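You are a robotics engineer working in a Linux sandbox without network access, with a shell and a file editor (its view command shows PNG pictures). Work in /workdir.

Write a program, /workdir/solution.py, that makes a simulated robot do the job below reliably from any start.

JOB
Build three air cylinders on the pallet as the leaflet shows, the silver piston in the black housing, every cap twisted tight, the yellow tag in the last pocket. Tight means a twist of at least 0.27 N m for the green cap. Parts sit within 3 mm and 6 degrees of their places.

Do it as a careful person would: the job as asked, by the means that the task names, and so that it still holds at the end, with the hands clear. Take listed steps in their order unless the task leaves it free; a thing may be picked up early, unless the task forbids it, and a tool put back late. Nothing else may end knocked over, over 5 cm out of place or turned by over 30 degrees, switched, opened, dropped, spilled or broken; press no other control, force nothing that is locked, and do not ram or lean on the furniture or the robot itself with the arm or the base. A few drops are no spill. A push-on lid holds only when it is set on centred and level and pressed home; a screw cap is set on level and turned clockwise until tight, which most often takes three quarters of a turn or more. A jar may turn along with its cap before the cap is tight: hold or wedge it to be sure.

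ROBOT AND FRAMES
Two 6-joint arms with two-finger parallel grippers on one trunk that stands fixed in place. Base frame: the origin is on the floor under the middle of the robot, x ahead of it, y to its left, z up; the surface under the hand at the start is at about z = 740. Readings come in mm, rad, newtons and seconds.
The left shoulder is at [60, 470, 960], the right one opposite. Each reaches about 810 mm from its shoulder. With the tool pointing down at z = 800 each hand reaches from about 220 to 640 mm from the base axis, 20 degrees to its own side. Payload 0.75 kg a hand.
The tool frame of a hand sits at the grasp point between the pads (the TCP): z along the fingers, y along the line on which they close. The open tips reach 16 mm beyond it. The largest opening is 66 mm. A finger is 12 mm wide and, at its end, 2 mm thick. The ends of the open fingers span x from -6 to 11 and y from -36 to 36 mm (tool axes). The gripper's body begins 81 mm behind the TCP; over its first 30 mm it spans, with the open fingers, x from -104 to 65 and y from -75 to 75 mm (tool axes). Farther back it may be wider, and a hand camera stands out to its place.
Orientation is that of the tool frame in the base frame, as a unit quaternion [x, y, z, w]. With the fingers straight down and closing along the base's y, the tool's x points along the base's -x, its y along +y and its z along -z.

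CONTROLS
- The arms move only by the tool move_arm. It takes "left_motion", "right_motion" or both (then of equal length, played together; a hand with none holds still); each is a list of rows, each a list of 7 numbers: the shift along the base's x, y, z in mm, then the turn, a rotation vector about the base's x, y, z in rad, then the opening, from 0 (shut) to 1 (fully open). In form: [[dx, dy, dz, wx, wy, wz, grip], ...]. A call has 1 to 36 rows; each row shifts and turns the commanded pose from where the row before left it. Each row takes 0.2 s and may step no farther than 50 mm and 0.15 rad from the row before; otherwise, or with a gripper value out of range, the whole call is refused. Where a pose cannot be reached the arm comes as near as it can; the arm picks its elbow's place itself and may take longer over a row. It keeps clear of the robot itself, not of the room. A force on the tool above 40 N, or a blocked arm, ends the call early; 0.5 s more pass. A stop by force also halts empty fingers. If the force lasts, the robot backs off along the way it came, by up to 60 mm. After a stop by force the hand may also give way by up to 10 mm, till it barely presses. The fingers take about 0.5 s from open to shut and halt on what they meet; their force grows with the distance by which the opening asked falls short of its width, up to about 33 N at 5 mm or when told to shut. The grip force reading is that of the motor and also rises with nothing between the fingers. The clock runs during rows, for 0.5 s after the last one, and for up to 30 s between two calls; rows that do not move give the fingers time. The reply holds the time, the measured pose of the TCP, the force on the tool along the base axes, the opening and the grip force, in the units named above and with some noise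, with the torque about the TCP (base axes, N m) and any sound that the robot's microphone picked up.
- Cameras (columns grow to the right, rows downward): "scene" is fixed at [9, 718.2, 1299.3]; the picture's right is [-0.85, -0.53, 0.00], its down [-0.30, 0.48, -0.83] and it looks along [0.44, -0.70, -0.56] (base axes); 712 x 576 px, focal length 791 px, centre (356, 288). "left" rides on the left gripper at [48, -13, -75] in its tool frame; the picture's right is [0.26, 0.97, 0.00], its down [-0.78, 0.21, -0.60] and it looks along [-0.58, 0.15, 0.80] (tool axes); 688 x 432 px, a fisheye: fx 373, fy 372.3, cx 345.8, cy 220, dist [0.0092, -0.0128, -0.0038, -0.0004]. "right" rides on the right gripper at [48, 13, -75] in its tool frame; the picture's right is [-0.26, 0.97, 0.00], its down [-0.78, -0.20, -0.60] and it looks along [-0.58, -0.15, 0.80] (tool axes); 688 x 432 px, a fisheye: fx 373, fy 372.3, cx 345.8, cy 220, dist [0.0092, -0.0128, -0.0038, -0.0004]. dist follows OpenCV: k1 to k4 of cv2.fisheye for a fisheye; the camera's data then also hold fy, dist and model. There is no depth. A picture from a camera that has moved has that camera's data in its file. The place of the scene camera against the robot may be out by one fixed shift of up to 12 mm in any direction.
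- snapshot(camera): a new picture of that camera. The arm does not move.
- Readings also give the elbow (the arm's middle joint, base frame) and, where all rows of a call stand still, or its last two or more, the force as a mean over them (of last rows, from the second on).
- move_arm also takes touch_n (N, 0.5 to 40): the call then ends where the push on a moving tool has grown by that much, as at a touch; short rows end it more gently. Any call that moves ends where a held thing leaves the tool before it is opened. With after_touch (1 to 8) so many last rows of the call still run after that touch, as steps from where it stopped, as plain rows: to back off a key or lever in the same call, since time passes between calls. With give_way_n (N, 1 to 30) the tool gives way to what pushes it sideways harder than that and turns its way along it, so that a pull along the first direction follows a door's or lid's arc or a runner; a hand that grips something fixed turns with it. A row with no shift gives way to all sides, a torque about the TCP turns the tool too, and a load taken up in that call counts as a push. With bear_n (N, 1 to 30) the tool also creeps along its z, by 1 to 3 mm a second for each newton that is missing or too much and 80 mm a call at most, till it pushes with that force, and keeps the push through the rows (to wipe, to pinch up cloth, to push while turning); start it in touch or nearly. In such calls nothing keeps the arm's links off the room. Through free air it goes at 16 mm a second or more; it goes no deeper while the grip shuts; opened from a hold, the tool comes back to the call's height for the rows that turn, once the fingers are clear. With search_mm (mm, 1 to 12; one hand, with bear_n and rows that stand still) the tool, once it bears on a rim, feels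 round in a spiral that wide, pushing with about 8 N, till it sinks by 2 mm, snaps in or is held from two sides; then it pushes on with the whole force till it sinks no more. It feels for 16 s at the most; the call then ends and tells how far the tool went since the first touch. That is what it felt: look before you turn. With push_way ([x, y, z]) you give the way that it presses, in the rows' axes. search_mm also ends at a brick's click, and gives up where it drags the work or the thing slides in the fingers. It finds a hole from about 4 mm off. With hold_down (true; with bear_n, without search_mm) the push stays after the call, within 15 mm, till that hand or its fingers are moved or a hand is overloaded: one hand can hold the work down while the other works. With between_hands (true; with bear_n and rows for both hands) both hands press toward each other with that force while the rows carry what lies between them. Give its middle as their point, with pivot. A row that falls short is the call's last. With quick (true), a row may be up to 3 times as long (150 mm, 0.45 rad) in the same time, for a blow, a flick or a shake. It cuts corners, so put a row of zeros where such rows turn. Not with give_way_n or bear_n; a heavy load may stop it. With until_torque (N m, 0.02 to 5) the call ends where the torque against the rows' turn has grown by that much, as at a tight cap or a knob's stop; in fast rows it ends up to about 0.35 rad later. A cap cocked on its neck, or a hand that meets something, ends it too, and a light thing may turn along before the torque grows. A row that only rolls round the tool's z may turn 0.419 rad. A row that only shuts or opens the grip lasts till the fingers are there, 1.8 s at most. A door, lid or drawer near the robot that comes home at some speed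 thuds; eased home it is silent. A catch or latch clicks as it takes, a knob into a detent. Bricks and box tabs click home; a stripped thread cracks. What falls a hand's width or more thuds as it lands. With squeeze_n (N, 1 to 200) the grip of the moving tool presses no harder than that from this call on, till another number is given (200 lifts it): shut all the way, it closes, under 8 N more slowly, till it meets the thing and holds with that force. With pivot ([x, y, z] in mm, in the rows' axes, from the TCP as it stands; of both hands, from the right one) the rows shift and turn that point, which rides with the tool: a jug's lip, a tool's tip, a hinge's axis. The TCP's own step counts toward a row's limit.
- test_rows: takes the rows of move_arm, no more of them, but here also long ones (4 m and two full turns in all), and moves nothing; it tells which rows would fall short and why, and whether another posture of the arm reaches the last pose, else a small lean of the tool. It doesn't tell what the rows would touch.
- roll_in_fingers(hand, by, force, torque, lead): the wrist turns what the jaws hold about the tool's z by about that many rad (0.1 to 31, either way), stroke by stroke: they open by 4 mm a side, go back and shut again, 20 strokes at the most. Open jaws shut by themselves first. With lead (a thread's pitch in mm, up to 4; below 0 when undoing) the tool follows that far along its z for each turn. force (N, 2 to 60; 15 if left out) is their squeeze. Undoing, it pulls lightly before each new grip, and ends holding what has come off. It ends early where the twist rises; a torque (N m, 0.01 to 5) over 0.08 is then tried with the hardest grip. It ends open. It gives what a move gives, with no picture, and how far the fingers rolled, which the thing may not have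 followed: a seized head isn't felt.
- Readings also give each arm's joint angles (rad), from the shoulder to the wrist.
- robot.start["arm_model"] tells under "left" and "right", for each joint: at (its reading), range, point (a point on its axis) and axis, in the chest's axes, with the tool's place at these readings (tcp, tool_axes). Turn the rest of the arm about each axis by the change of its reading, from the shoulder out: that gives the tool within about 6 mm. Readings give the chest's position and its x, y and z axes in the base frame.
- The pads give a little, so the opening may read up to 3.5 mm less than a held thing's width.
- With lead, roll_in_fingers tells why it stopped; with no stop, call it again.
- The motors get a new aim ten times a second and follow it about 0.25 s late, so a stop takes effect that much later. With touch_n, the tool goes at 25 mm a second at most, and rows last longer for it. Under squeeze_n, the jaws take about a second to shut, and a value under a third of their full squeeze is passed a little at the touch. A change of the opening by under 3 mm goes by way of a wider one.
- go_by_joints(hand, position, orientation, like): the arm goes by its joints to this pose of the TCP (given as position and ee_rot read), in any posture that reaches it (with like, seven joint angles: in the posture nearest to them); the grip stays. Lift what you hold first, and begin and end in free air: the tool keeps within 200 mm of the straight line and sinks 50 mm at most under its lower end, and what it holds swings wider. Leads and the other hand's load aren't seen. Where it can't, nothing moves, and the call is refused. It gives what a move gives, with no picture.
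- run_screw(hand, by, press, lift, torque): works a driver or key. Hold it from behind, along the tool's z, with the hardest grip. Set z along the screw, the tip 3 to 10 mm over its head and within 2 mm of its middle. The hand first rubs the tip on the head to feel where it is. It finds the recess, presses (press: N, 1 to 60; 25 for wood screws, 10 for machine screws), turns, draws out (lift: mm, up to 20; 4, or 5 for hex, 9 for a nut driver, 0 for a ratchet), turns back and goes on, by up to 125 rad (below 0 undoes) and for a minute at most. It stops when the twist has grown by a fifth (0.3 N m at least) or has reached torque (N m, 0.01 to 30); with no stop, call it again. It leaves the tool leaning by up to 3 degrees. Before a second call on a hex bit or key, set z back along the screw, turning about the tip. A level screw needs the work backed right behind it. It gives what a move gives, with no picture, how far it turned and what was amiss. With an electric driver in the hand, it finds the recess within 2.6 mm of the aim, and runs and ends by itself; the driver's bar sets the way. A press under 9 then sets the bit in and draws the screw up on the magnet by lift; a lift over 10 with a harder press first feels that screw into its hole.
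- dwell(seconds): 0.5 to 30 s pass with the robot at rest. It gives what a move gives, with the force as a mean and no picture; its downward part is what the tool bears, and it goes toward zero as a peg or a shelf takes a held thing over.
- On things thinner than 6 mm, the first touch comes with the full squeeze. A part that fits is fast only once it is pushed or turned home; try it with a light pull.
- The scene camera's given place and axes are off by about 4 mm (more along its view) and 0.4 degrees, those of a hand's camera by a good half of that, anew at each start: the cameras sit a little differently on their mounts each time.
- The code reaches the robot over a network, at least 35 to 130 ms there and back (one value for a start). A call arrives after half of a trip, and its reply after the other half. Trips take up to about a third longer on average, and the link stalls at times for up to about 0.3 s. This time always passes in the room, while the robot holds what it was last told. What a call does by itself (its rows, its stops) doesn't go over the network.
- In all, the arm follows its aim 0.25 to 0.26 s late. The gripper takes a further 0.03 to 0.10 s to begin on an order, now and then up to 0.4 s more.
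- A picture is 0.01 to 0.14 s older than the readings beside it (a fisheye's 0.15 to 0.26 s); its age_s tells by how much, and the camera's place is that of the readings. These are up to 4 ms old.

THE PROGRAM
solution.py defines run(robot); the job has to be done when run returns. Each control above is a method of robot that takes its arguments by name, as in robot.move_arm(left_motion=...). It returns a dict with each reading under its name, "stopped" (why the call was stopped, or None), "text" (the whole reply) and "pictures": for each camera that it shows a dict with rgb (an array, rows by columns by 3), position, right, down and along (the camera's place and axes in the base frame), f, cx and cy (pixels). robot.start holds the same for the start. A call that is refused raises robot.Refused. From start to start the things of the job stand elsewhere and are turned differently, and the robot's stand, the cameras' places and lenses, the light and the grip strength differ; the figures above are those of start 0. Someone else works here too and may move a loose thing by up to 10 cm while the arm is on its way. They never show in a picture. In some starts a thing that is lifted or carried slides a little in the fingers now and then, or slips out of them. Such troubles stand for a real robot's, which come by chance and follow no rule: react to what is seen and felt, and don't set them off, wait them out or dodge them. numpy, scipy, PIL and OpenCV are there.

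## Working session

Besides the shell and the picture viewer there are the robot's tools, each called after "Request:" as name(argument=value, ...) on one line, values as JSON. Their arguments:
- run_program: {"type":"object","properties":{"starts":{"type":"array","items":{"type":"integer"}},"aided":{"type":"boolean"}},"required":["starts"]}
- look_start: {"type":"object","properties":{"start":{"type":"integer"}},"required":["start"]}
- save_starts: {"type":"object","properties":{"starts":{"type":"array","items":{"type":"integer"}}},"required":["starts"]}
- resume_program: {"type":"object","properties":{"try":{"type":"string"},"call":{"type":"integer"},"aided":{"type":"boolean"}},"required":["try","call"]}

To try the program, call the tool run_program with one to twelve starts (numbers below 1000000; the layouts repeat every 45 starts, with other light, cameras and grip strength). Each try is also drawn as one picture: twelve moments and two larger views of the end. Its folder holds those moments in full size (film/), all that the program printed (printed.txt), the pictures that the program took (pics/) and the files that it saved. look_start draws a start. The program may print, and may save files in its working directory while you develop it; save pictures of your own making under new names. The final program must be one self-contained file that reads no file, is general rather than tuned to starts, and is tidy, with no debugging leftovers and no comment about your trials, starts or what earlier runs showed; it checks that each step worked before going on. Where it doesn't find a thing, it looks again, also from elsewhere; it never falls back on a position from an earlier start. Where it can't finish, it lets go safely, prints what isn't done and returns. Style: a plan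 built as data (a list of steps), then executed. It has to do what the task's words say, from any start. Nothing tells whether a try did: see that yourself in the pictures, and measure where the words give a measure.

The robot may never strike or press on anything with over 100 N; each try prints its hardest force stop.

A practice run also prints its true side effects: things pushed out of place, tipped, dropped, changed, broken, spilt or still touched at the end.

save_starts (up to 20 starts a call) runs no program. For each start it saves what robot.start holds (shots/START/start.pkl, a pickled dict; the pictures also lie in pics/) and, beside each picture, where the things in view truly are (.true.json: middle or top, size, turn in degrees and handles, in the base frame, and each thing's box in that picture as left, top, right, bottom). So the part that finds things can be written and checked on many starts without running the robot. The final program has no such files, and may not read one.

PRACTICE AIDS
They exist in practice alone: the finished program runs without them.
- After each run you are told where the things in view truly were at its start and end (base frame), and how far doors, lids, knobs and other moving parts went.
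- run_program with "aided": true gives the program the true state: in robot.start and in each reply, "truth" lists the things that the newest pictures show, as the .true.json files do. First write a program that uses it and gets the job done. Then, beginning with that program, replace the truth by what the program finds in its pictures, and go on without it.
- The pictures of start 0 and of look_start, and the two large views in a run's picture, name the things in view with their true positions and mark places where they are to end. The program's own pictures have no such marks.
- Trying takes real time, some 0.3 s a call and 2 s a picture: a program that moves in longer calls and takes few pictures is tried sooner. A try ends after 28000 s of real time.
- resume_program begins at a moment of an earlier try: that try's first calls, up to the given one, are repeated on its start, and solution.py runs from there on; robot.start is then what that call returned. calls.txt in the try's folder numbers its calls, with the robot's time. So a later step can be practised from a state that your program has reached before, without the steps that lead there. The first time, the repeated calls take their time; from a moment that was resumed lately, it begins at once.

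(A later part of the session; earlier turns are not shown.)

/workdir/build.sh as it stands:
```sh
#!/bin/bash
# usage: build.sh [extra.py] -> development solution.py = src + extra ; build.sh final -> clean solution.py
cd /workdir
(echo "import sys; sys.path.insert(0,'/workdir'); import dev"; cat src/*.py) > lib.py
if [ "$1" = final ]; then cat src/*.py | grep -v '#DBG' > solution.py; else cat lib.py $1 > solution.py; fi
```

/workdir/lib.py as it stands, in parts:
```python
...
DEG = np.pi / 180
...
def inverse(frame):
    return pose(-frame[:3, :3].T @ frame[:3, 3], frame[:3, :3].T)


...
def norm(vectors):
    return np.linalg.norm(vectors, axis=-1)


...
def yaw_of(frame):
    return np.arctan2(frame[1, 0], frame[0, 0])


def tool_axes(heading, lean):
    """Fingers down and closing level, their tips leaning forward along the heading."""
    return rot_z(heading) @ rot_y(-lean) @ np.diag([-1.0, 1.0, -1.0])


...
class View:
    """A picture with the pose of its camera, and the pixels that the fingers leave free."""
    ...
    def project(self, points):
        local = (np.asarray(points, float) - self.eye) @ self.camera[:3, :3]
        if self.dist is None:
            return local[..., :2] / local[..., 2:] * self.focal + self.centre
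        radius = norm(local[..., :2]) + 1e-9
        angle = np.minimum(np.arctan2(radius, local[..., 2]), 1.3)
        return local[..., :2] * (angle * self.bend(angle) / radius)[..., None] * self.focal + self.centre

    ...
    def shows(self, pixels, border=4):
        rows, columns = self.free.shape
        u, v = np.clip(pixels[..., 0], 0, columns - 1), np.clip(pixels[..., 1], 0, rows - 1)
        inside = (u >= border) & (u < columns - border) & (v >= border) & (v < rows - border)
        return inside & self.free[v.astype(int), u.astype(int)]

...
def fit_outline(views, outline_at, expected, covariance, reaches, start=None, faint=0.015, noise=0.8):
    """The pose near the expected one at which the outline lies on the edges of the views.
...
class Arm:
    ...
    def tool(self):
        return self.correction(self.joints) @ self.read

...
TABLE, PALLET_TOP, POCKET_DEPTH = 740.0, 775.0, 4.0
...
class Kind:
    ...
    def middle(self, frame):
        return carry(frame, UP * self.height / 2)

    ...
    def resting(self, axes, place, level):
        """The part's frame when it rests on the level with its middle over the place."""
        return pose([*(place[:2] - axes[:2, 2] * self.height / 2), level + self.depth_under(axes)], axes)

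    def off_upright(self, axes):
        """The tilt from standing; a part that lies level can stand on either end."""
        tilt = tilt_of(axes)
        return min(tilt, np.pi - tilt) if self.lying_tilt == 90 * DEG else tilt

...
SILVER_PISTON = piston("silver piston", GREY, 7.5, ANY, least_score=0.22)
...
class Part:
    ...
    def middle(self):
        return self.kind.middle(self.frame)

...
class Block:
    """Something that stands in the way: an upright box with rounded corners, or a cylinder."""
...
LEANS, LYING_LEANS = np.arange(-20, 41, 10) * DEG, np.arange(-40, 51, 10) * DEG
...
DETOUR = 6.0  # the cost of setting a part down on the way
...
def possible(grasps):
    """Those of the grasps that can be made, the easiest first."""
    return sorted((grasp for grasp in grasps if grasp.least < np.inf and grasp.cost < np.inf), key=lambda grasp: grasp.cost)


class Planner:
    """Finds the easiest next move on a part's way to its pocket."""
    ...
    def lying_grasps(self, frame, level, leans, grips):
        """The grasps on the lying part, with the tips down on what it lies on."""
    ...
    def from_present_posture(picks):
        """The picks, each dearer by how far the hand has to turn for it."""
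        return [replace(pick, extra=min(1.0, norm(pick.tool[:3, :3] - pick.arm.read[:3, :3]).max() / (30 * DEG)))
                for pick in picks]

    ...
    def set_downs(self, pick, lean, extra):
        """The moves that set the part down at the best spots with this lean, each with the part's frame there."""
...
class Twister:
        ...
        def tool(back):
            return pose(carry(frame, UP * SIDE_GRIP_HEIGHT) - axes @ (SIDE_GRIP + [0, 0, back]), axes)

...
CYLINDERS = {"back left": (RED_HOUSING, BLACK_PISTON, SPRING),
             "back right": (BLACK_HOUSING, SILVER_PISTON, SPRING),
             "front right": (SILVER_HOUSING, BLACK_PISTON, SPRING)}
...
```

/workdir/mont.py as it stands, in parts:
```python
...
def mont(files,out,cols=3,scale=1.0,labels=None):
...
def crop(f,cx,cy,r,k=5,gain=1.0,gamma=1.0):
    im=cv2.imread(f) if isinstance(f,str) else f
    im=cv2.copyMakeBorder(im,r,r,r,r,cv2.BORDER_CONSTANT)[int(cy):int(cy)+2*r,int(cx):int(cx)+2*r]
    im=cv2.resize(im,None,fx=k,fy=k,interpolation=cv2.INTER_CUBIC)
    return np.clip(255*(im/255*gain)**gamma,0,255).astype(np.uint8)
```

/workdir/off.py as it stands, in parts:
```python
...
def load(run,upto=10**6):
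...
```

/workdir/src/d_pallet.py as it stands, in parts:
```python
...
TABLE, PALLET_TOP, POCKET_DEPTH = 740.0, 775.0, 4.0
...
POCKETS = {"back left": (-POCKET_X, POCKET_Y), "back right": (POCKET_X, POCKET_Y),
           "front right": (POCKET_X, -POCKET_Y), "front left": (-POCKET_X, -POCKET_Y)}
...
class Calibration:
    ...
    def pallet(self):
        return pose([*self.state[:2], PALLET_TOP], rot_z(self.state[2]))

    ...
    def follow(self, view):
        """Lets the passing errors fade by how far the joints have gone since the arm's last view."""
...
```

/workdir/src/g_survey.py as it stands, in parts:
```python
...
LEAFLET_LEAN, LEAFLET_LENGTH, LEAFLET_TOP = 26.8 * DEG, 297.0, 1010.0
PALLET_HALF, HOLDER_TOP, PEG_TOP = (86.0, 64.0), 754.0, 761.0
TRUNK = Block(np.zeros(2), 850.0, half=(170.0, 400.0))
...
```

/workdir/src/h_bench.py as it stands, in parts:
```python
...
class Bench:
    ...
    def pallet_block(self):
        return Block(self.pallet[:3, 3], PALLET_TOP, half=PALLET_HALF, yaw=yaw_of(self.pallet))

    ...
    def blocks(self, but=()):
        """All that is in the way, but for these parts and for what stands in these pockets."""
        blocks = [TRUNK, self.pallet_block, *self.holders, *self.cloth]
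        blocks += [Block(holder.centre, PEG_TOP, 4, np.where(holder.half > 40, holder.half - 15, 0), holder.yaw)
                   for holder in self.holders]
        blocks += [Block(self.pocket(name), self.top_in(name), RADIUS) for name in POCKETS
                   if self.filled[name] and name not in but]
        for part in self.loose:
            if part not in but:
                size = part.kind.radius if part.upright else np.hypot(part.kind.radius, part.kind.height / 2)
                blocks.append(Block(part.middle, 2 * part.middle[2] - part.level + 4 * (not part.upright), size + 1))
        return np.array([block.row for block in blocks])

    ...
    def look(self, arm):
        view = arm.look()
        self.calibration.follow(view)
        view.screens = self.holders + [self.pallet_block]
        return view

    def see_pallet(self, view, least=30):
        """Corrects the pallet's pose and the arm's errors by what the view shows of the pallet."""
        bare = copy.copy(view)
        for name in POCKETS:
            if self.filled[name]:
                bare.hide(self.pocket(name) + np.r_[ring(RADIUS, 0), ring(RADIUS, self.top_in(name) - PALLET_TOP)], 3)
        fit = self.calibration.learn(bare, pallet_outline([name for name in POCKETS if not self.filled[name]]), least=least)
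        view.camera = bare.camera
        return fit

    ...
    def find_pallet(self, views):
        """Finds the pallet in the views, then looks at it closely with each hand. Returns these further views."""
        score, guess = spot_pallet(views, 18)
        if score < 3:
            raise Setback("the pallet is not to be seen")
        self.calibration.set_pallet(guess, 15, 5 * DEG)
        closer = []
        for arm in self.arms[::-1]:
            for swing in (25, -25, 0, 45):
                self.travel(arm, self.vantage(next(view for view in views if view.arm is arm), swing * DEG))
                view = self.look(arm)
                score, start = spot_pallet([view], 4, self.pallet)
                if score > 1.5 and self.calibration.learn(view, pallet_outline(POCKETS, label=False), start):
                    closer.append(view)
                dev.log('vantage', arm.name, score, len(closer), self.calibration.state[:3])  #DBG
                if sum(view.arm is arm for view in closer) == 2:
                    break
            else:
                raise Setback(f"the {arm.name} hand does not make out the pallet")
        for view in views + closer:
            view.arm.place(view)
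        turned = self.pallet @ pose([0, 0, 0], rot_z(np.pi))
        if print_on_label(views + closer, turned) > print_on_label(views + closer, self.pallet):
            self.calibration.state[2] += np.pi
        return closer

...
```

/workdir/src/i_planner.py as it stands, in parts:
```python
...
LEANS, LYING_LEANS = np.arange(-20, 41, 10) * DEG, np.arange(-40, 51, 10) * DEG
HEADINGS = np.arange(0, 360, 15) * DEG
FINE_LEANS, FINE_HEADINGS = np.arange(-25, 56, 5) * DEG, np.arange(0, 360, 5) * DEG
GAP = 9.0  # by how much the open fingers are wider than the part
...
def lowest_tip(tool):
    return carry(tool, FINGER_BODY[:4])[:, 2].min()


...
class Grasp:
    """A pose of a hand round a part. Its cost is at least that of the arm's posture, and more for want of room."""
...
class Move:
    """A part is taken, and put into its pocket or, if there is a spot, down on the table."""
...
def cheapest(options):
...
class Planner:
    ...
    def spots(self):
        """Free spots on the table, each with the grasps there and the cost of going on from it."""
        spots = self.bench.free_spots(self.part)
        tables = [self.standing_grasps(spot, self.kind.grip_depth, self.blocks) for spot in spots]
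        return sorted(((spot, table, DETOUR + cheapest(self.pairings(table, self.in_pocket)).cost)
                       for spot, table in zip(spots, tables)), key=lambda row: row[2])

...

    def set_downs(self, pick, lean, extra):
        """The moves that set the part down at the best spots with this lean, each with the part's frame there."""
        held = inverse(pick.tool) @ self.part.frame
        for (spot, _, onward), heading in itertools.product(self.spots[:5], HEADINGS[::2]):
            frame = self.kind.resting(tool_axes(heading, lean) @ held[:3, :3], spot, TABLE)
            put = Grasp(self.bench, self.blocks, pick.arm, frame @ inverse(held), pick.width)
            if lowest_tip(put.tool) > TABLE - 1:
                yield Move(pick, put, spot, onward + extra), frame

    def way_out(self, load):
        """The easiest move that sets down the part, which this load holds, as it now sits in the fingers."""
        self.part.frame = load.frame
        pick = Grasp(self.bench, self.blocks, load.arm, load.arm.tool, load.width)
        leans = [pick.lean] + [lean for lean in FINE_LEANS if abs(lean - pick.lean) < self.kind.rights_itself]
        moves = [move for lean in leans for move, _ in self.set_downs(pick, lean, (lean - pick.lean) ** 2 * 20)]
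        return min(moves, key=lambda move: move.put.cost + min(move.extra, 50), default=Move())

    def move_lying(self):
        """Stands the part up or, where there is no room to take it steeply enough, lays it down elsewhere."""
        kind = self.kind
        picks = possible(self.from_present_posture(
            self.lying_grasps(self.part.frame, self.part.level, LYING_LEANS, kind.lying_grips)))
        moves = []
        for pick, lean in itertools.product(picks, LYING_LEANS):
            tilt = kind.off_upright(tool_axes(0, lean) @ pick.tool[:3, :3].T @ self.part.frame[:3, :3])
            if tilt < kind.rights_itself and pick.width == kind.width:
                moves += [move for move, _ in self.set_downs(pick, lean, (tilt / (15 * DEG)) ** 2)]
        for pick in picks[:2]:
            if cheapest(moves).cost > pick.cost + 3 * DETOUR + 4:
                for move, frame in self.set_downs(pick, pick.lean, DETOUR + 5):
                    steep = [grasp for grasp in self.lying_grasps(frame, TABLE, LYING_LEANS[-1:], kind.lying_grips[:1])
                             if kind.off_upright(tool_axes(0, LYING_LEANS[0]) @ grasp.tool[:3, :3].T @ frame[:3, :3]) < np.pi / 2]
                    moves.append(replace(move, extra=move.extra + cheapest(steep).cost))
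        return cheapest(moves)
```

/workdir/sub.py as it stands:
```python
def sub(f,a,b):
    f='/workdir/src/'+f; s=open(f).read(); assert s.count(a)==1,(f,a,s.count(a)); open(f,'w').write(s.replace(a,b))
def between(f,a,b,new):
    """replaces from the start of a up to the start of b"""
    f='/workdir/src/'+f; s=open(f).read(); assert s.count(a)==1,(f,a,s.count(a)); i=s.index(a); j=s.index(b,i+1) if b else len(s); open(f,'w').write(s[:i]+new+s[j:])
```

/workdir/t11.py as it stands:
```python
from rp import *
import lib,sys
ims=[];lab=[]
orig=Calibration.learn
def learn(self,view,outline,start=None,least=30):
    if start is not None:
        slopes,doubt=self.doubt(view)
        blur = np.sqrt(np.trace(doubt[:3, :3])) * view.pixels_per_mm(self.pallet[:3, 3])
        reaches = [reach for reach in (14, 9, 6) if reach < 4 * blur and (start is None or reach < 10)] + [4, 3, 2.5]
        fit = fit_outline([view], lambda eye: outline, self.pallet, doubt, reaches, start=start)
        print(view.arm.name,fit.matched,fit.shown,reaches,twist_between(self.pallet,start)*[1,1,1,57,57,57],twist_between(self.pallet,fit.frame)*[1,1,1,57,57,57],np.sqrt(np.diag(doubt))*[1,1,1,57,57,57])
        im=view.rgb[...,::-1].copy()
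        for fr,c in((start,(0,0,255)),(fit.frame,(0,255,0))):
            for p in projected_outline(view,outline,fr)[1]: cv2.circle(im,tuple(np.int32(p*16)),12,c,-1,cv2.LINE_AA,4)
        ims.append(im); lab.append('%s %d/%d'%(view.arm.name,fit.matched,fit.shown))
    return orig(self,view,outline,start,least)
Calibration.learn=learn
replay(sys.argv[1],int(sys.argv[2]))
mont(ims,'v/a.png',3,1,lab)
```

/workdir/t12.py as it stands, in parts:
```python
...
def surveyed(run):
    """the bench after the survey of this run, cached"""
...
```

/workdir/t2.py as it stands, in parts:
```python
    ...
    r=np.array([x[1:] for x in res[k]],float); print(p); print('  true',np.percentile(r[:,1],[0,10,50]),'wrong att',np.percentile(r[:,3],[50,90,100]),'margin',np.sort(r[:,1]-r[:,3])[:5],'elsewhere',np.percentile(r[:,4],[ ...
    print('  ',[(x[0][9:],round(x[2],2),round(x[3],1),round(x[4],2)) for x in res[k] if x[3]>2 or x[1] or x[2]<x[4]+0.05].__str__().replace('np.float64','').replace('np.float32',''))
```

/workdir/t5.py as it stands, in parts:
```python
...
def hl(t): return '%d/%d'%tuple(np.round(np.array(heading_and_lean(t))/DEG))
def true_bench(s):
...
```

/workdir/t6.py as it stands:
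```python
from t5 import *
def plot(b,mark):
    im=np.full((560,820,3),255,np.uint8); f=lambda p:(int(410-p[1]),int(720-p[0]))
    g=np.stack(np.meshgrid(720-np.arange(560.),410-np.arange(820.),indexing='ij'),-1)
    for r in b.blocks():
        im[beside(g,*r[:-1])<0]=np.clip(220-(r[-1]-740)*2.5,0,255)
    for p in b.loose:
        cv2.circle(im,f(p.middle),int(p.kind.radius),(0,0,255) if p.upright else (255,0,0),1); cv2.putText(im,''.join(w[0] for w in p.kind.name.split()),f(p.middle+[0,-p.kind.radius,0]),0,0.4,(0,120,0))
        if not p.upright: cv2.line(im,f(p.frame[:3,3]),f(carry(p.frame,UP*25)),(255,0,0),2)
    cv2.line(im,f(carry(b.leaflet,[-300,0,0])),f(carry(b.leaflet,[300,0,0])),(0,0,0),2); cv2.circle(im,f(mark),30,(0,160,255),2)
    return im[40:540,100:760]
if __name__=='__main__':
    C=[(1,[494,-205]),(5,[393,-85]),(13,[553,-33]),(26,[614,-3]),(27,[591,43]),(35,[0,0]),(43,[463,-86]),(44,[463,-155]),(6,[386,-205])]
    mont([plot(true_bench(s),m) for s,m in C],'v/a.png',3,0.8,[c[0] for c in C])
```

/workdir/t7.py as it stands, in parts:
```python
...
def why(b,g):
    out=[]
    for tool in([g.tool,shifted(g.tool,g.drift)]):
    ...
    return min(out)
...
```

View /workdir/v/a.png

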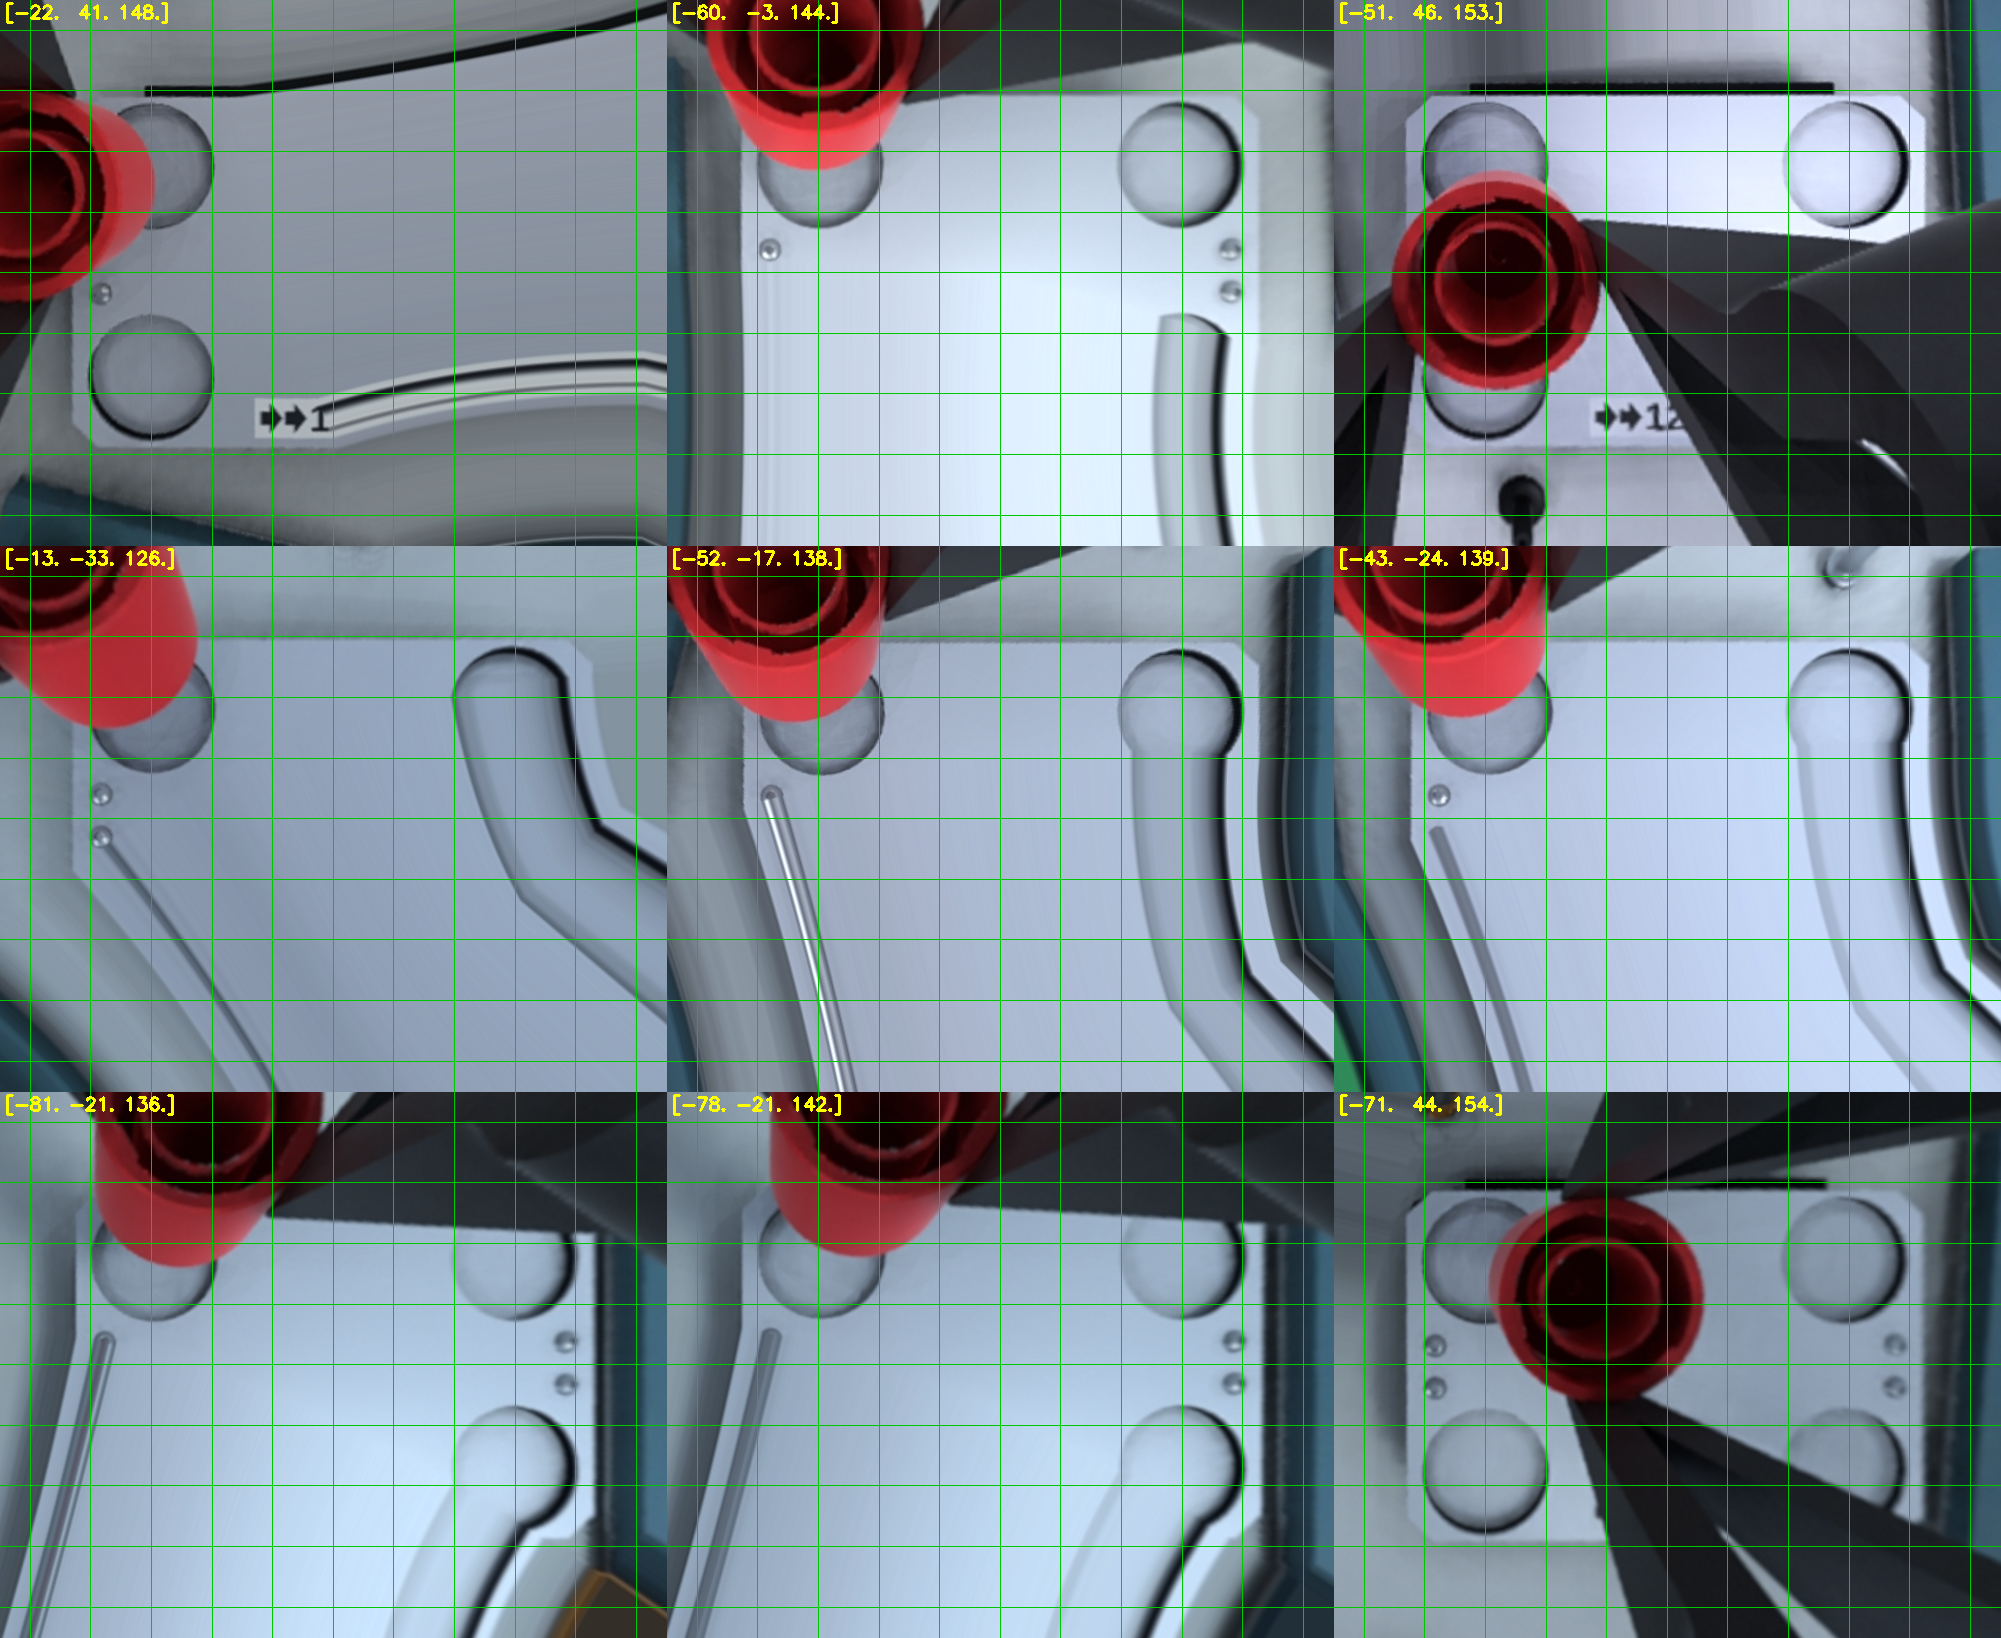

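```bash
cd /workdir; rm -rf src_old5; cp -r src src_old5; cat > e.py <<'E'
from sub import *
sub('g_survey.py','PALLET_HALF, HOLDER_TOP, PEG_TOP = (86.0, 64.0), 754.0, 761.0','PALLET_HALF, PALLET_CORNER = (79.0, 51.5), 7.0\nRUNNERS_HALF, RUNNERS_TOP = (67.0, 64.0), 759.0  # the black strips along the pallet\'s long sides\nHOLDER_TOP, PEG_TOP = 754.0, 761.0')
sub('h_bench.py','return Block(self.pallet[:3, 3], PALLET_TOP, half=PALLET_HALF, yaw=yaw_of(self.pallet))','return Block(self.pallet[:3, 3], PALLET_TOP, PALLET_CORNER, PALLET_HALF, yaw_of(self.pallet))')
sub('h_bench.py','''        blocks = [TRUNK, self.pallet_block, *self.holders, *self.cloth]
''','''        runners = replace(self.pallet_block, top=RUNNERS_TOP, radius=0.0, half=RUNNERS_HALF)
        blocks = [TRUNK, self.pallet_block, runners, *self.holders, *self.cloth]
''')
sub('d_pallet.py','''        fit = fit_outline([view], lambda eye: outline, self.pallet, doubt, reaches, start=start)
''','''        fit = fit_outline([view], lambda eye: outline, self.pallet, doubt, reaches, start=start)
''')
sub('h_bench.py','''        bare = copy.copy(view)
        for name in POCKETS:''','''        bare = copy.copy(view)
        bare.screens = []
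        for name in POCKETS:''')
sub('h_bench.py','''                view = self.look(arm)
                score, start = spot_pallet''','''                view = arm.look()
                self.calibration.follow(view)
                score, start = spot_pallet''')
E
python3 e.py; ./build.sh; python3 t11.py 037_start20 34 2>&1 | cut -c1-150; python3 t12.py 2>&1 | sed 's/np.float64//g' | grep -v "inf ((-[1-9][0-9]" | cut -c1-250 | tail -70
```

```text
left 122 141 [9, 6, 4, 3, 2.5] [0. 0. 0. 0. 0. 0.] [-0.32  0.18 -1.38  1.68  0.42  0.67] [20.35 20.12  7.42  2.06  2.05  6.43]
left 122 147 [9, 6, 4, 3, 2.5] [1.46 0.59 0.   0.   0.   0.  ] [ 1.2   0.37 -0.24  0.16  0.01  0.17] [3.26 1.01 0.62 0.43 0.43 0.24]
right 149 157 [9, 6, 4, 3, 2.5] [ -0.05  -3.93 -11.23   0.     0.     5.97] [-1.14 -2.83 -8.74 -2.95 -3.57  4.15] [16.53 13.09  9.7   1.85  2.24  4.2 
right 142 147 [9, 6, 4, 3, 2.5] [ 0.92  0.18 -6.44  0.    0.    0.  ] [-1.51 -1.03 -1.61 -0.17  0.35  0.06] [0.99 0.96 0.88 0.2  0.24 0.24]
inf [(array([294.,  57., 740.]), (6.3)), (array([267., 111., 740.]), (6.3)), (array([294., 165., 740.]), (6.3)), (array([537., 237., 740.]), (6.3)), (array([330., 210., 740.]), (6.3)), (array([348.,  30., 740.]), (6.3)), (array([537., 174., 740.]), (
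r 7.2 90/30 1.5 inf ((-9.7), [-11.0, -23.0, -7.0], [406.0, 49.0, 796.0])
r 7.2 90/40 3.5 inf ((-8.6), [-8.0, -21.0, -0.0], [437.0, 111.0, 775.0])
r 7.2 90/50 4.0 inf ((-8.9), [-9.0, -22.0, -3.0], [437.0, 111.0, 775.0])
r 7.2 -90/-30 1.6 inf ((-9.9), [10.0, 23.0, -7.0], [437.0, 111.0, 775.0])
r 15.0 90/30 1.6 inf ((-9.1), [-7.0, -23.0, 3.0], [437.0, 111.0, 775.0])
r 15.0 90/40 3.6 inf ((-9.4), [-3.0, -19.0, 13.0], [437.0, 111.0, 775.0])
r 15.0 90/50 3.9 inf ((-9.4), [0.0, -19.0, 13.0], [437.0, 111.0, 775.0])
r 15.0 -90/-40 3.6 inf ((-9.5), [9.0, 19.0, 13.0], [437.0, 111.0, 775.0])
r 15.0 -90/-30 1.7 inf ((-8.9), [9.0, 19.0, 13.0], [437.0, 111.0, 775.0])
r 15.0 -90/-20 0.6 inf ((-9.6), [10.0, 20.0, 10.0], [437.0, 111.0, 775.0])
r 21.5 180/-40 2.0 11.9 ((0.7), [9.0, -22.0, 17.0], [437.0, 111.0, 759.0])
l 21.5 180/-40 2.0 12.0 ((0.7), [9.0, -23.0, 17.0], [437.0, 111.0, 759.0])
r 21.5 180/-30 1.1 17.5 ((0.3), [9.0, -22.0, 17.0], [437.0, 111.0, 759.0])
l 21.5 180/-30 1.1 18.6 ((0.3), [9.0, -23.0, 17.0], [437.0, 111.0, 759.0])
r 21.5 180/-20 0.5 30.9 ((-0.1), [9.0, -22.0, 17.0], [437.0, 111.0, 759.0])
l 21.5 180/-20 0.5 30.9 ((-0.1), [9.0, -22.0, 17.0], [437.0, 111.0, 759.0])
r 21.5 180/-10 0.9 86.3 ((-1.7), [9.0, -22.0, 17.0], [437.0, 111.0, 759.0])
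l 21.5 180/-10 0.1 85.1 ((-1.7), [9.0, -22.0, 17.0], [437.0, 111.0, 759.0])
r 21.5 180/0 5.9 157.8 ((-3.6), [22.0, -22.0, -38.0], [406.0, 49.0, 796.0])
l 21.5 180/0 0.0 152.0 ((-3.6), [22.0, -22.0, -38.0], [406.0, 49.0, 796.0])
l 21.5 180/10 0.2 inf ((-7.5), [18.0, -21.0, -31.0], [406.0, 49.0, 796.0])
r 21.5 0/0 8.1 inf ((-7.5), [-18.0, 20.0, -31.0], [406.0, 49.0, 796.0])
l 21.5 0/0 0.0 inf ((-7.5), [-18.0, 20.0, -31.0], [406.0, 49.0, 796.0])
r 21.5 0/10 1.4 144.5 ((-3.4), [-7.0, 28.0, 3.0], [437.0, 111.0, 759.0])
l 21.5 0/10 0.1 144.4 ((-3.4), [-7.0, 28.0, 3.0], [437.0, 111.0, 759.0])
r 21.5 0/20 0.5 67.9 ((-1.2), [-7.0, 28.0, 3.0], [437.0, 111.0, 759.0])
l 21.5 0/20 0.5 69.0 ((-1.2), [-7.0, 28.0, 3.0], [437.0, 111.0, 759.0])
r 21.5 0/30 1.1 17.5 ((0.3), [-1.0, 22.0, 17.0], [437.0, 111.0, 759.0])
l 21.5 0/30 1.1 17.5 ((0.3), [-1.0, 22.0, 17.0], [437.0, 111.0, 759.0])
r 21.5 0/40 2.0 11.9 ((0.7), [-1.0, 22.0, 17.0], [437.0, 111.0, 759.0])
l 21.5 0/40 2.0 12.0 ((0.7), [-1.0, 23.0, 17.0], [437.0, 111.0, 759.0])
r 21.5 0/50 3.2 11.2 ((1.3), [-1.0, 22.0, 17.0], [437.0, 111.0, 759.0])
l 21.5 0/50 3.2 11.3 ((1.3), [-1.0, 23.0, 17.0], [437.0, 111.0, 759.0])
```

```bash
cd /workdir; cat > t15.py <<'E'
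from t12 import *
from t7 import why,hl
b=surveyed('037_start19')
b.loose=[q for q in b.loose if 'housing' not in q.kind.name and abs(q.middle[0]-325)>3]
for k,ks in CYLINDERS.items(): b.filled[k]=list(ks[:1])
p=[p for p in b.loose if p.kind is SILVER_PISTON][0]; kind=p.kind
pl=Planner(b,p,'back right')
picks = possible(pl.from_present_posture(pl.lying_grasps(p.frame, p.level, LYING_LEANS, kind.lying_grips)))
print([(g.arm.name,hl(g.tool),round(g.cost,1)) for g in picks[:5]])
for pick in picks[:1]:
  for move, frame in pl.set_downs(pick, pick.lean, DETOUR + 5):
    steep = [grasp for grasp in pl.lying_grasps(frame, TABLE, LYING_LEANS[-1:], kind.lying_grips[:1]) if kind.off_upright(tool_axes(0, LYING_LEANS[0]) @ grasp.tool[:3, :3].T @ frame[:3, :3]) < np.pi / 2]
    print(move.spot,hl(move.put.tool),round(move.put.cost,1),[(g.arm.name[0],hl(g.tool),round(g.least,1),round(g.cost,1)) for g in steep])
E
python3 t15.py | sed 's/np.float64//g' | head -70
```

```text
[('right', '0/50', (12.2)), ('left', '0/50', (12.3)), ('right', '180/-40', (12.9)), ('right', '0/40', (12.9)), ('left', '180/-40', (13.0))]
[294.  57. 740.] 0/50 inf [('r', '-90/50', inf, (inf)), ('l', '-90/50', (5.2), (10.1))]
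[294.  57. 740.] 30/50 inf [('r', '-60/50', inf, inf), ('l', '-60/50', inf, (inf))]
[294.  57. 740.] 60/50 166.8 [('r', '-30/50', inf, inf), ('l', '-30/50', (5.0), inf)]
[294.  57. 740.] 90/50 156.1 [('r', '0/50', (3.2), inf), ('l', '0/50', (3.4), inf)]
[294.  57. 740.] 120/50 inf [('r', '30/50', (3.4), inf), ('l', '30/50', (3.3), inf)]
[294.  57. 740.] 150/50 inf [('r', '60/50', (16.0), inf), ('l', '60/50', inf, (inf))]
[294.  57. 740.] 180/50 inf [('r', '90/50', (5.4), (156.0)), ('l', '90/50', inf, (inf))]
[294.  57. 740.] -150/50 inf [('r', '120/50', (3.2), inf), ('l', '120/50', inf, inf)]
[294.  57. 740.] -120/50 inf [('r', '150/50', inf, inf), ('l', '150/50', inf, inf)]
[294.  57. 740.] -90/50 inf [('r', '180/50', inf, inf), ('l', '180/50', (6.5), inf)]
[294.  57. 740.] -60/50 inf [('r', '-150/50', inf, inf), ('l', '-150/50', (3.3), inf)]
[294.  57. 740.] -30/50 inf [('r', '-120/50', inf, inf), ('l', '-120/50', (3.4), (3.4))]
[267. 111. 740.] 0/50 inf [('r', '-90/50', inf, inf), ('l', '-90/50', (6.4), (6.4))]
[267. 111. 740.] 30/50 inf [('r', '-60/50', inf, inf), ('l', '-60/50', inf, inf)]
[267. 111. 740.] 60/50 inf [('r', '-30/50', inf, inf), ('l', '-30/50', (6.2), inf)]
[267. 111. 740.] 90/50 30.1 [('r', '0/50', inf, inf), ('l', '0/50', (4.1), inf)]
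[267. 111. 740.] 120/50 3.3 [('r', '30/50', (3.2), inf), ('l', '30/50', (3.7), inf)]
[267. 111. 740.] 150/50 inf [('r', '60/50', (12.3), inf), ('l', '60/50', (4.0), inf)]
[267. 111. 740.] 180/50 inf [('r', '90/50', (7.6), (36.5)), ('l', '90/50', (6.4), inf)]
[267. 111. 740.] -150/50 inf [('r', '120/50', (3.2), (4.9)), ('l', '120/50', inf, inf)]
[267. 111. 740.] -120/50 inf [('r', '150/50', inf, (inf)), ('l', '150/50', (6.4), inf)]
[267. 111. 740.] -90/50 inf [('r', '180/50', inf, inf), ('l', '180/50', (4.0), inf)]
[267. 111. 740.] -60/50 inf [('r', '-150/50', inf, inf), ('l', '-150/50', (3.7), inf)]
[267. 111. 740.] -30/50 inf [('r', '-120/50', inf, inf), ('l', '-120/50', (4.1), (4.1))]
[294. 165. 740.] 0/50 inf [('r', '-90/50', inf, inf), ('l', '-90/50', (6.2), inf)]
[294. 165. 740.] 30/50 inf [('r', '-60/50', inf, inf), ('l', '-60/50', inf, (inf))]
[294. 165. 740.] 60/50 inf [('r', '-30/50', inf, inf), ('l', '-30/50', inf, inf)]
[294. 165. 740.] 90/50 11.7 [('r', '0/50', inf, inf), ('l', '0/50', (4.9), inf)]
[294. 165. 740.] 120/50 inf [('r', '30/50', (3.8), inf), ('l', '30/50', (4.0), inf)]
[294. 165. 740.] 150/50 inf [('r', '60/50', inf, (inf)), ('l', '60/50', (4.2), (18.9))]
[294. 165. 740.] 180/50 inf [('r', '90/50', (7.5), (10.8)), ('l', '90/50', (5.2), (9.8))]
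[294. 165. 740.] -150/50 inf [('r', '120/50', inf, (inf)), ('l', '120/50', inf, (inf))]
[294. 165. 740.] -120/50 inf [('r', '150/50', inf, inf), ('l', '150/50', (6.4), inf)]
[294. 165. 740.] -90/50 inf [('r', '180/50', inf, inf), ('l', '180/50', (4.6), inf)]
[294. 165. 740.] -60/50 inf [('r', '-150/50', inf, inf), ('l', '-150/50', (4.0), (128.3))]
[294. 165. 740.] -30/50 inf [('r', '-120/50', inf, inf), ('l', '-120/50', (4.3), inf)]
[537. 237. 740.] 0/50 inf [('r', '-90/50', inf, (inf)), ('l', '-90/50', (3.2), (83.1))]
[537. 237. 740.] 30/50 inf [('r', '-60/50', inf, (inf)), ('l', '-60/50', (4.2), (4.7))]
[537. 237. 740.] 60/50 inf [('r', '-30/50', inf, inf), ('l', '-30/50', inf, inf)]
[537. 237. 740.] 90/50 inf [('r', '0/50', inf, inf), ('l', '0/50', (5.7), inf)]
[537. 237. 740.] 120/50 inf [('r', '30/50', inf, inf), ('l', '30/50', (3.2), inf)]
[537. 237. 740.] 150/50 inf [('r', '60/50', inf, inf), ('l', '60/50', (3.3), inf)]
[537. 237. 740.] 180/50 inf [('r', '90/50', inf, inf), ('l', '90/50', inf, inf)]
[537. 237. 740.] -150/50 inf [('r', '120/50', inf, inf), ('l', '120/50', inf, inf)]
[537. 237. 740.] -120/50 inf [('r', '150/50', inf, inf), ('l', '150/50', inf, inf)]
[537. 237. 740.] -90/50 inf [('r', '180/50', inf, inf), ('l', '180/50', inf, inf)]
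[537. 237. 740.] -60/50 inf [('r', '-150/50', inf, inf), ('l', '-150/50', inf, inf)]
[537. 237. 740.] -30/50 inf [('r', '-120/50', inf, inf), ('l', '-120/50', (4.6), inf)]
[330. 210. 740.] 0/50 inf [('r', '-90/50', inf, inf), ('l', '-90/50', (5.7), inf)]
[330. 210. 740.] 30/50 inf [('r', '-60/50', inf, inf), ('l', '-60/50', inf, inf)]
[330. 210. 740.] 60/50 11.8 [('r', '-30/50', inf, inf), ('l', '-30/50', inf, inf)]
[330. 210. 740.] 90/50 inf [('r', '0/50', inf, inf), ('l', '0/50', (5.9), inf)]
[330. 210. 740.] 120/50 inf [('r', '30/50', inf, inf), ('l', '30/50', (4.3), inf)]
[330. 210. 740.] 150/50 inf [('r', '60/50', (11.7), (11.7)), ('l', '60/50', (4.2), (4.2))]
[330. 210. 740.] 180/50 inf [('r', '90/50', inf, (inf)), ('l', '90/50', (4.9), (49.5))]
[330. 210. 740.] -150/50 inf [('r', '120/50', inf, inf), ('l', '120/50', inf, inf)]
[330. 210. 740.] -120/50 inf [('r', '150/50', inf, inf), ('l', '150/50', inf, inf)]
[330. 210. 740.] -90/50 inf [('r', '180/50', inf, inf), ('l', '180/50', (5.0), inf)]
[330. 210. 740.] -60/50 inf [('r', '-150/50', inf, inf), ('l', '-150/50', (4.2), inf)]
[330. 210. 740.] -30/50 inf [('r', '-120/50', inf, inf), ('l', '-120/50', (4.2), (154.8))]
```

```bash
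cd /workdir; cat > e.py <<'E'
from sub import *
between('i_planner.py','    def set_downs(self, pick, lean, extra):','    def way_out','''    def set_downs(self, pick, lean, extra, count=5):
        """The moves that set the part down at the best spots with this lean, each with the part's frame there."""
        held = inverse(pick.tool) @ self.part.frame
        for (spot, _, onward), heading in itertools.product(self.spots[:count], HEADINGS[::2]):
            frame = self.kind.resting(tool_axes(heading, lean) @ held[:3, :3], spot, TABLE)
            put = Grasp(self.bench, self.blocks, pick.arm, frame @ inverse(held), pick.width)
            if lowest_tip(put.tool) > TABLE - 1:
                yield Move(pick, put, spot, onward + extra), frame

''')
between('i_planner.py','    def move_lying(self):',None,'''    def tilt_at(self, lean, pick, frame):
        """How far from upright the part, taken in this frame by this pick, is once the hand has that lean."""
        return self.kind.off_upright(tool_axes(0, lean) @ pick.tool[:3, :3].T @ frame[:3, :3])

    def steep_pick(self, frame):
        """The easiest grasp from which the hand can stand the part up if it lies like this on the table."""
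        return cheapest(grasp for grasp in self.lying_grasps(frame, TABLE, STEEP_LEANS, self.kind.lying_grips[:1])
                        if min(self.tilt_at(lean, grasp, frame) for lean in STEEP_LEANS) < self.kind.rights_itself)

    def move_lying(self):
        """Stands the part up or, where there is no room to take it steeply enough, lays it down elsewhere."""
        kind = self.kind
        picks = possible(self.from_present_posture(
            self.lying_grasps(self.part.frame, self.part.level, LYING_LEANS, kind.lying_grips)))
        moves = []
        for pick, lean in itertools.product(picks, LYING_LEANS):
            tilt = self.tilt_at(lean, pick, self.part.frame)
            if tilt < kind.rights_itself and pick.width == kind.width:
                moves += [move for move, _ in self.set_downs(pick, lean, (tilt / (15 * DEG)) ** 2)]
        for pick in picks[:3]:
            if cheapest(moves).cost > pick.cost + 3 * DETOUR + 4:
                by_its_ends = abs(pick.tool[:3, 1] @ self.part.frame[:3, 2]) > 0.7
                for move, frame in self.set_downs(pick, 0 if by_its_ends else pick.lean, DETOUR + 5, None):
                    if move.put.cost < np.inf:
                        moves.append(replace(move, extra=move.extra + self.steep_pick(frame).cost))
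        return cheapest(moves)
''')
sub('i_planner.py','HEADINGS = np.arange(0, 360, 15) * DEG\nFINE','STEEP_LEANS, HEADINGS = LYING_LEANS[[0, -2, -1]], np.arange(0, 360, 15) * DEG\nFINE')
E
python3 e.py; ./build.sh; python3 t12.py 2>&1 | head -1 | cut -c1-50; ls v/*.pkl | tr '\n' ' '; time python3 t5.py "[0,1,4,5,10,13,16,19,20,25,29,34,35,38,42,43,44]"
```

```text
33.113695123622726 [(array([294.,  57., 740.]), np
v/b_037_start19.pkl v/bench_028_start1.pkl v/bench_028_start10.pkl v/bench_028_start16.pkl v/bench_028_start20.pkl v/bench_028_start26.pkl v/bench_028_start29.pkl v/bench_028_start35.pkl v/bench_028_start38.pkl v/bench_028_start4.pkl v/bench_028_start42.pkl v/bench_028_start43.pkl v/bench_028_start5.pkl v/bench_035_start11.pkl v/bench_035_start2.pkl v/bench_035_start6.pkl v/bench_035_start9.pkl v/cal_027_start0.pkl v/cal_027_start12.pkl v/cal_027_start19.pkl v/cal_027_start2.pkl v/cal_027_start25.pkl v/cal_027_start27.pkl v/cal_027_start4.pkl v/cal_027_start5.pkl v/cal_027_start6.pkl v/cal_027_start9.pkl v/cal_028_start1.pkl v/cal_028_start10.pkl v/cal_028_start16.pkl v/cal_028_start20.pkl v/cal_028_start26.pkl v/cal_028_start29.pkl v/cal_028_start35.pkl v/cal_028_start38.pkl v/cal_028_start4.pkl v/cal_028_start42.pkl v/cal_028_start43.pkl v/cal_028_start5.pkl v/cal_032_start11.pkl v/cal_032_start2.pkl v/cal_032_start6.pkl v/cal_033_start2.pkl v/cal_035_start11.pkl v/cal_035_start2.pkl v/cal_035_start6.pkl v/cal_035_start9.pkl v/crops.pkl v/fits.pkl v/loose_028_start1.pkl v/loose_028_start10.pkl v/loose_028_start16.pkl v/loose_028_start20.pkl v/loose_028_start26.pkl v/loose_028_start29.pkl v/loose_028_start35.pkl v/loose_028_start38.pkl v/loose_028_start4.pkl v/loose_028_start42.pkl v/loose_028_start43.pkl v/loose_028_start5.pkl v/res0.pkl v/res1.pkl v/sp.pkl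 0 6s relays 1 
1 15s relays 4 
4 9s relays 2 
5 9s relays 3 
10 6s relays 1 
13 8s relays 0 spring 17+1 r 60/20>90/20
16 6s relays 1 
19 5s relays 2 
20 5s relays 1 black piston(L) 12+2 r 49/50>-60/-40*
25 6s relays 3 
29 5s relays 2 spring 12+3 r 0/40>30/40
34 6s relays 1 
35 9s relays 2 
38 6s relays 1 black piston(L) 8+3 r -173/-40>120/50*; cyl 6
42 6s relays 1 
43 7s relays 2 silver piston(L) NONE [463. -86. 746.]
44 8s relays 2 
real	2m4.135s
user	2m3.095s
sys	0m0.388s
```

```bash
cd /workdir; cat > t15.py <<'E'
from t12 import *
from t7 import why,hl,true_bench
from t6 import plot
b=true_bench(43)
b.loose=[q for q in b.loose if 'housing' not in q.kind.name]
for k,ks in CYLINDERS.items(): b.filled[k]=list(ks[:1])
p=[p for p in b.loose if p.kind is SILVER_PISTON][0]; kind=p.kind
pl=Planner(b,p,'back right')
L=[]
for g in pl.lying_grasps(p.frame,p.level,LYING_LEANS,p.kind.lying_grips):
    if g.least<np.inf: L.append((why(b,g),g.arm.name[0],g.width,hl(g.tool),'%.1f %.1f'%(g.least,g.cost)))
for l in sorted(L,key=lambda l:-l[0][0])[:12]: print(l)
import json
ims=[cv2.resize(plot(b,p.middle)[150:330,330:510],(510,510))]
for f in sorted(glob.glob('runs/028_start43/pics/*_[lr]*.png')):
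    d=json.load(open(f[:-3]+'json')); d['rgb']=cv2.imread(f)[...,::-1]
    v=View(d); q=p.middle; c=v.project(q)
    if v.shows(c,20) and norm(v.eye-q)<330: ims.append(crop(f,*c,75,3.4,1.15,0.75))
mont(ims[:8],'v/a.png',4,1)
E
python3 t15.py | sed 's/np.float64//g' | head -70
```

```text
(((-6.9), [10.0, 22.0, 10.0], [361.0, -130.0, 754.0]), 'r', 15.0, '134/30', '1.8 inf')
(((-7.0), [10.0, 22.0, 10.0], [361.0, -130.0, 754.0]), 'r', 15.0, '134/20', '0.6 inf')
(((-7.1), [-4.0, -23.0, 10.0], [361.0, -130.0, 754.0]), 'r', 15.0, '-46/0', '0.0 inf')
(((-7.6), [11.0, 22.0, 7.0], [361.0, -130.0, 754.0]), 'r', 15.0, '134/40', '4.2 inf')
(((-7.7), [-3.0, -17.0, 13.0], [427.0, 10.0, 775.0]), 'r', 7.2, '134/40', '3.7 inf')
(((-7.7), [-4.0, -22.0, 10.0], [361.0, -130.0, 754.0]), 'r', 15.0, '-46/-10', '0.1 inf')
(((-7.8), [9.0, 16.0, 17.0], [427.0, 10.0, 775.0]), 'r', 7.2, '-46/-40', '4.1 inf')
(((-7.8), [-4.0, -22.0, 10.0], [361.0, -130.0, 754.0]), 'r', 15.0, '-46/-30', '2.0 inf')
(((-7.9), [-4.0, -22.0, 10.0], [361.0, -130.0, 754.0]), 'r', 15.0, '-46/-20', '0.7 inf')
(((-8.1), [-9.0, -27.0, -3.0], [427.0, 10.0, 775.0]), 'r', 15.0, '134/10', '0.1 inf')
(((-8.7), [9.0, 17.0, 13.0], [427.0, 10.0, 775.0]), 'r', 7.2, '-46/-30', '1.7 inf')
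(((-9.2), [-9.0, -24.0, -3.0], [427.0, 10.0, 775.0]), 'r', 7.2, '134/30', '1.6 inf')
```

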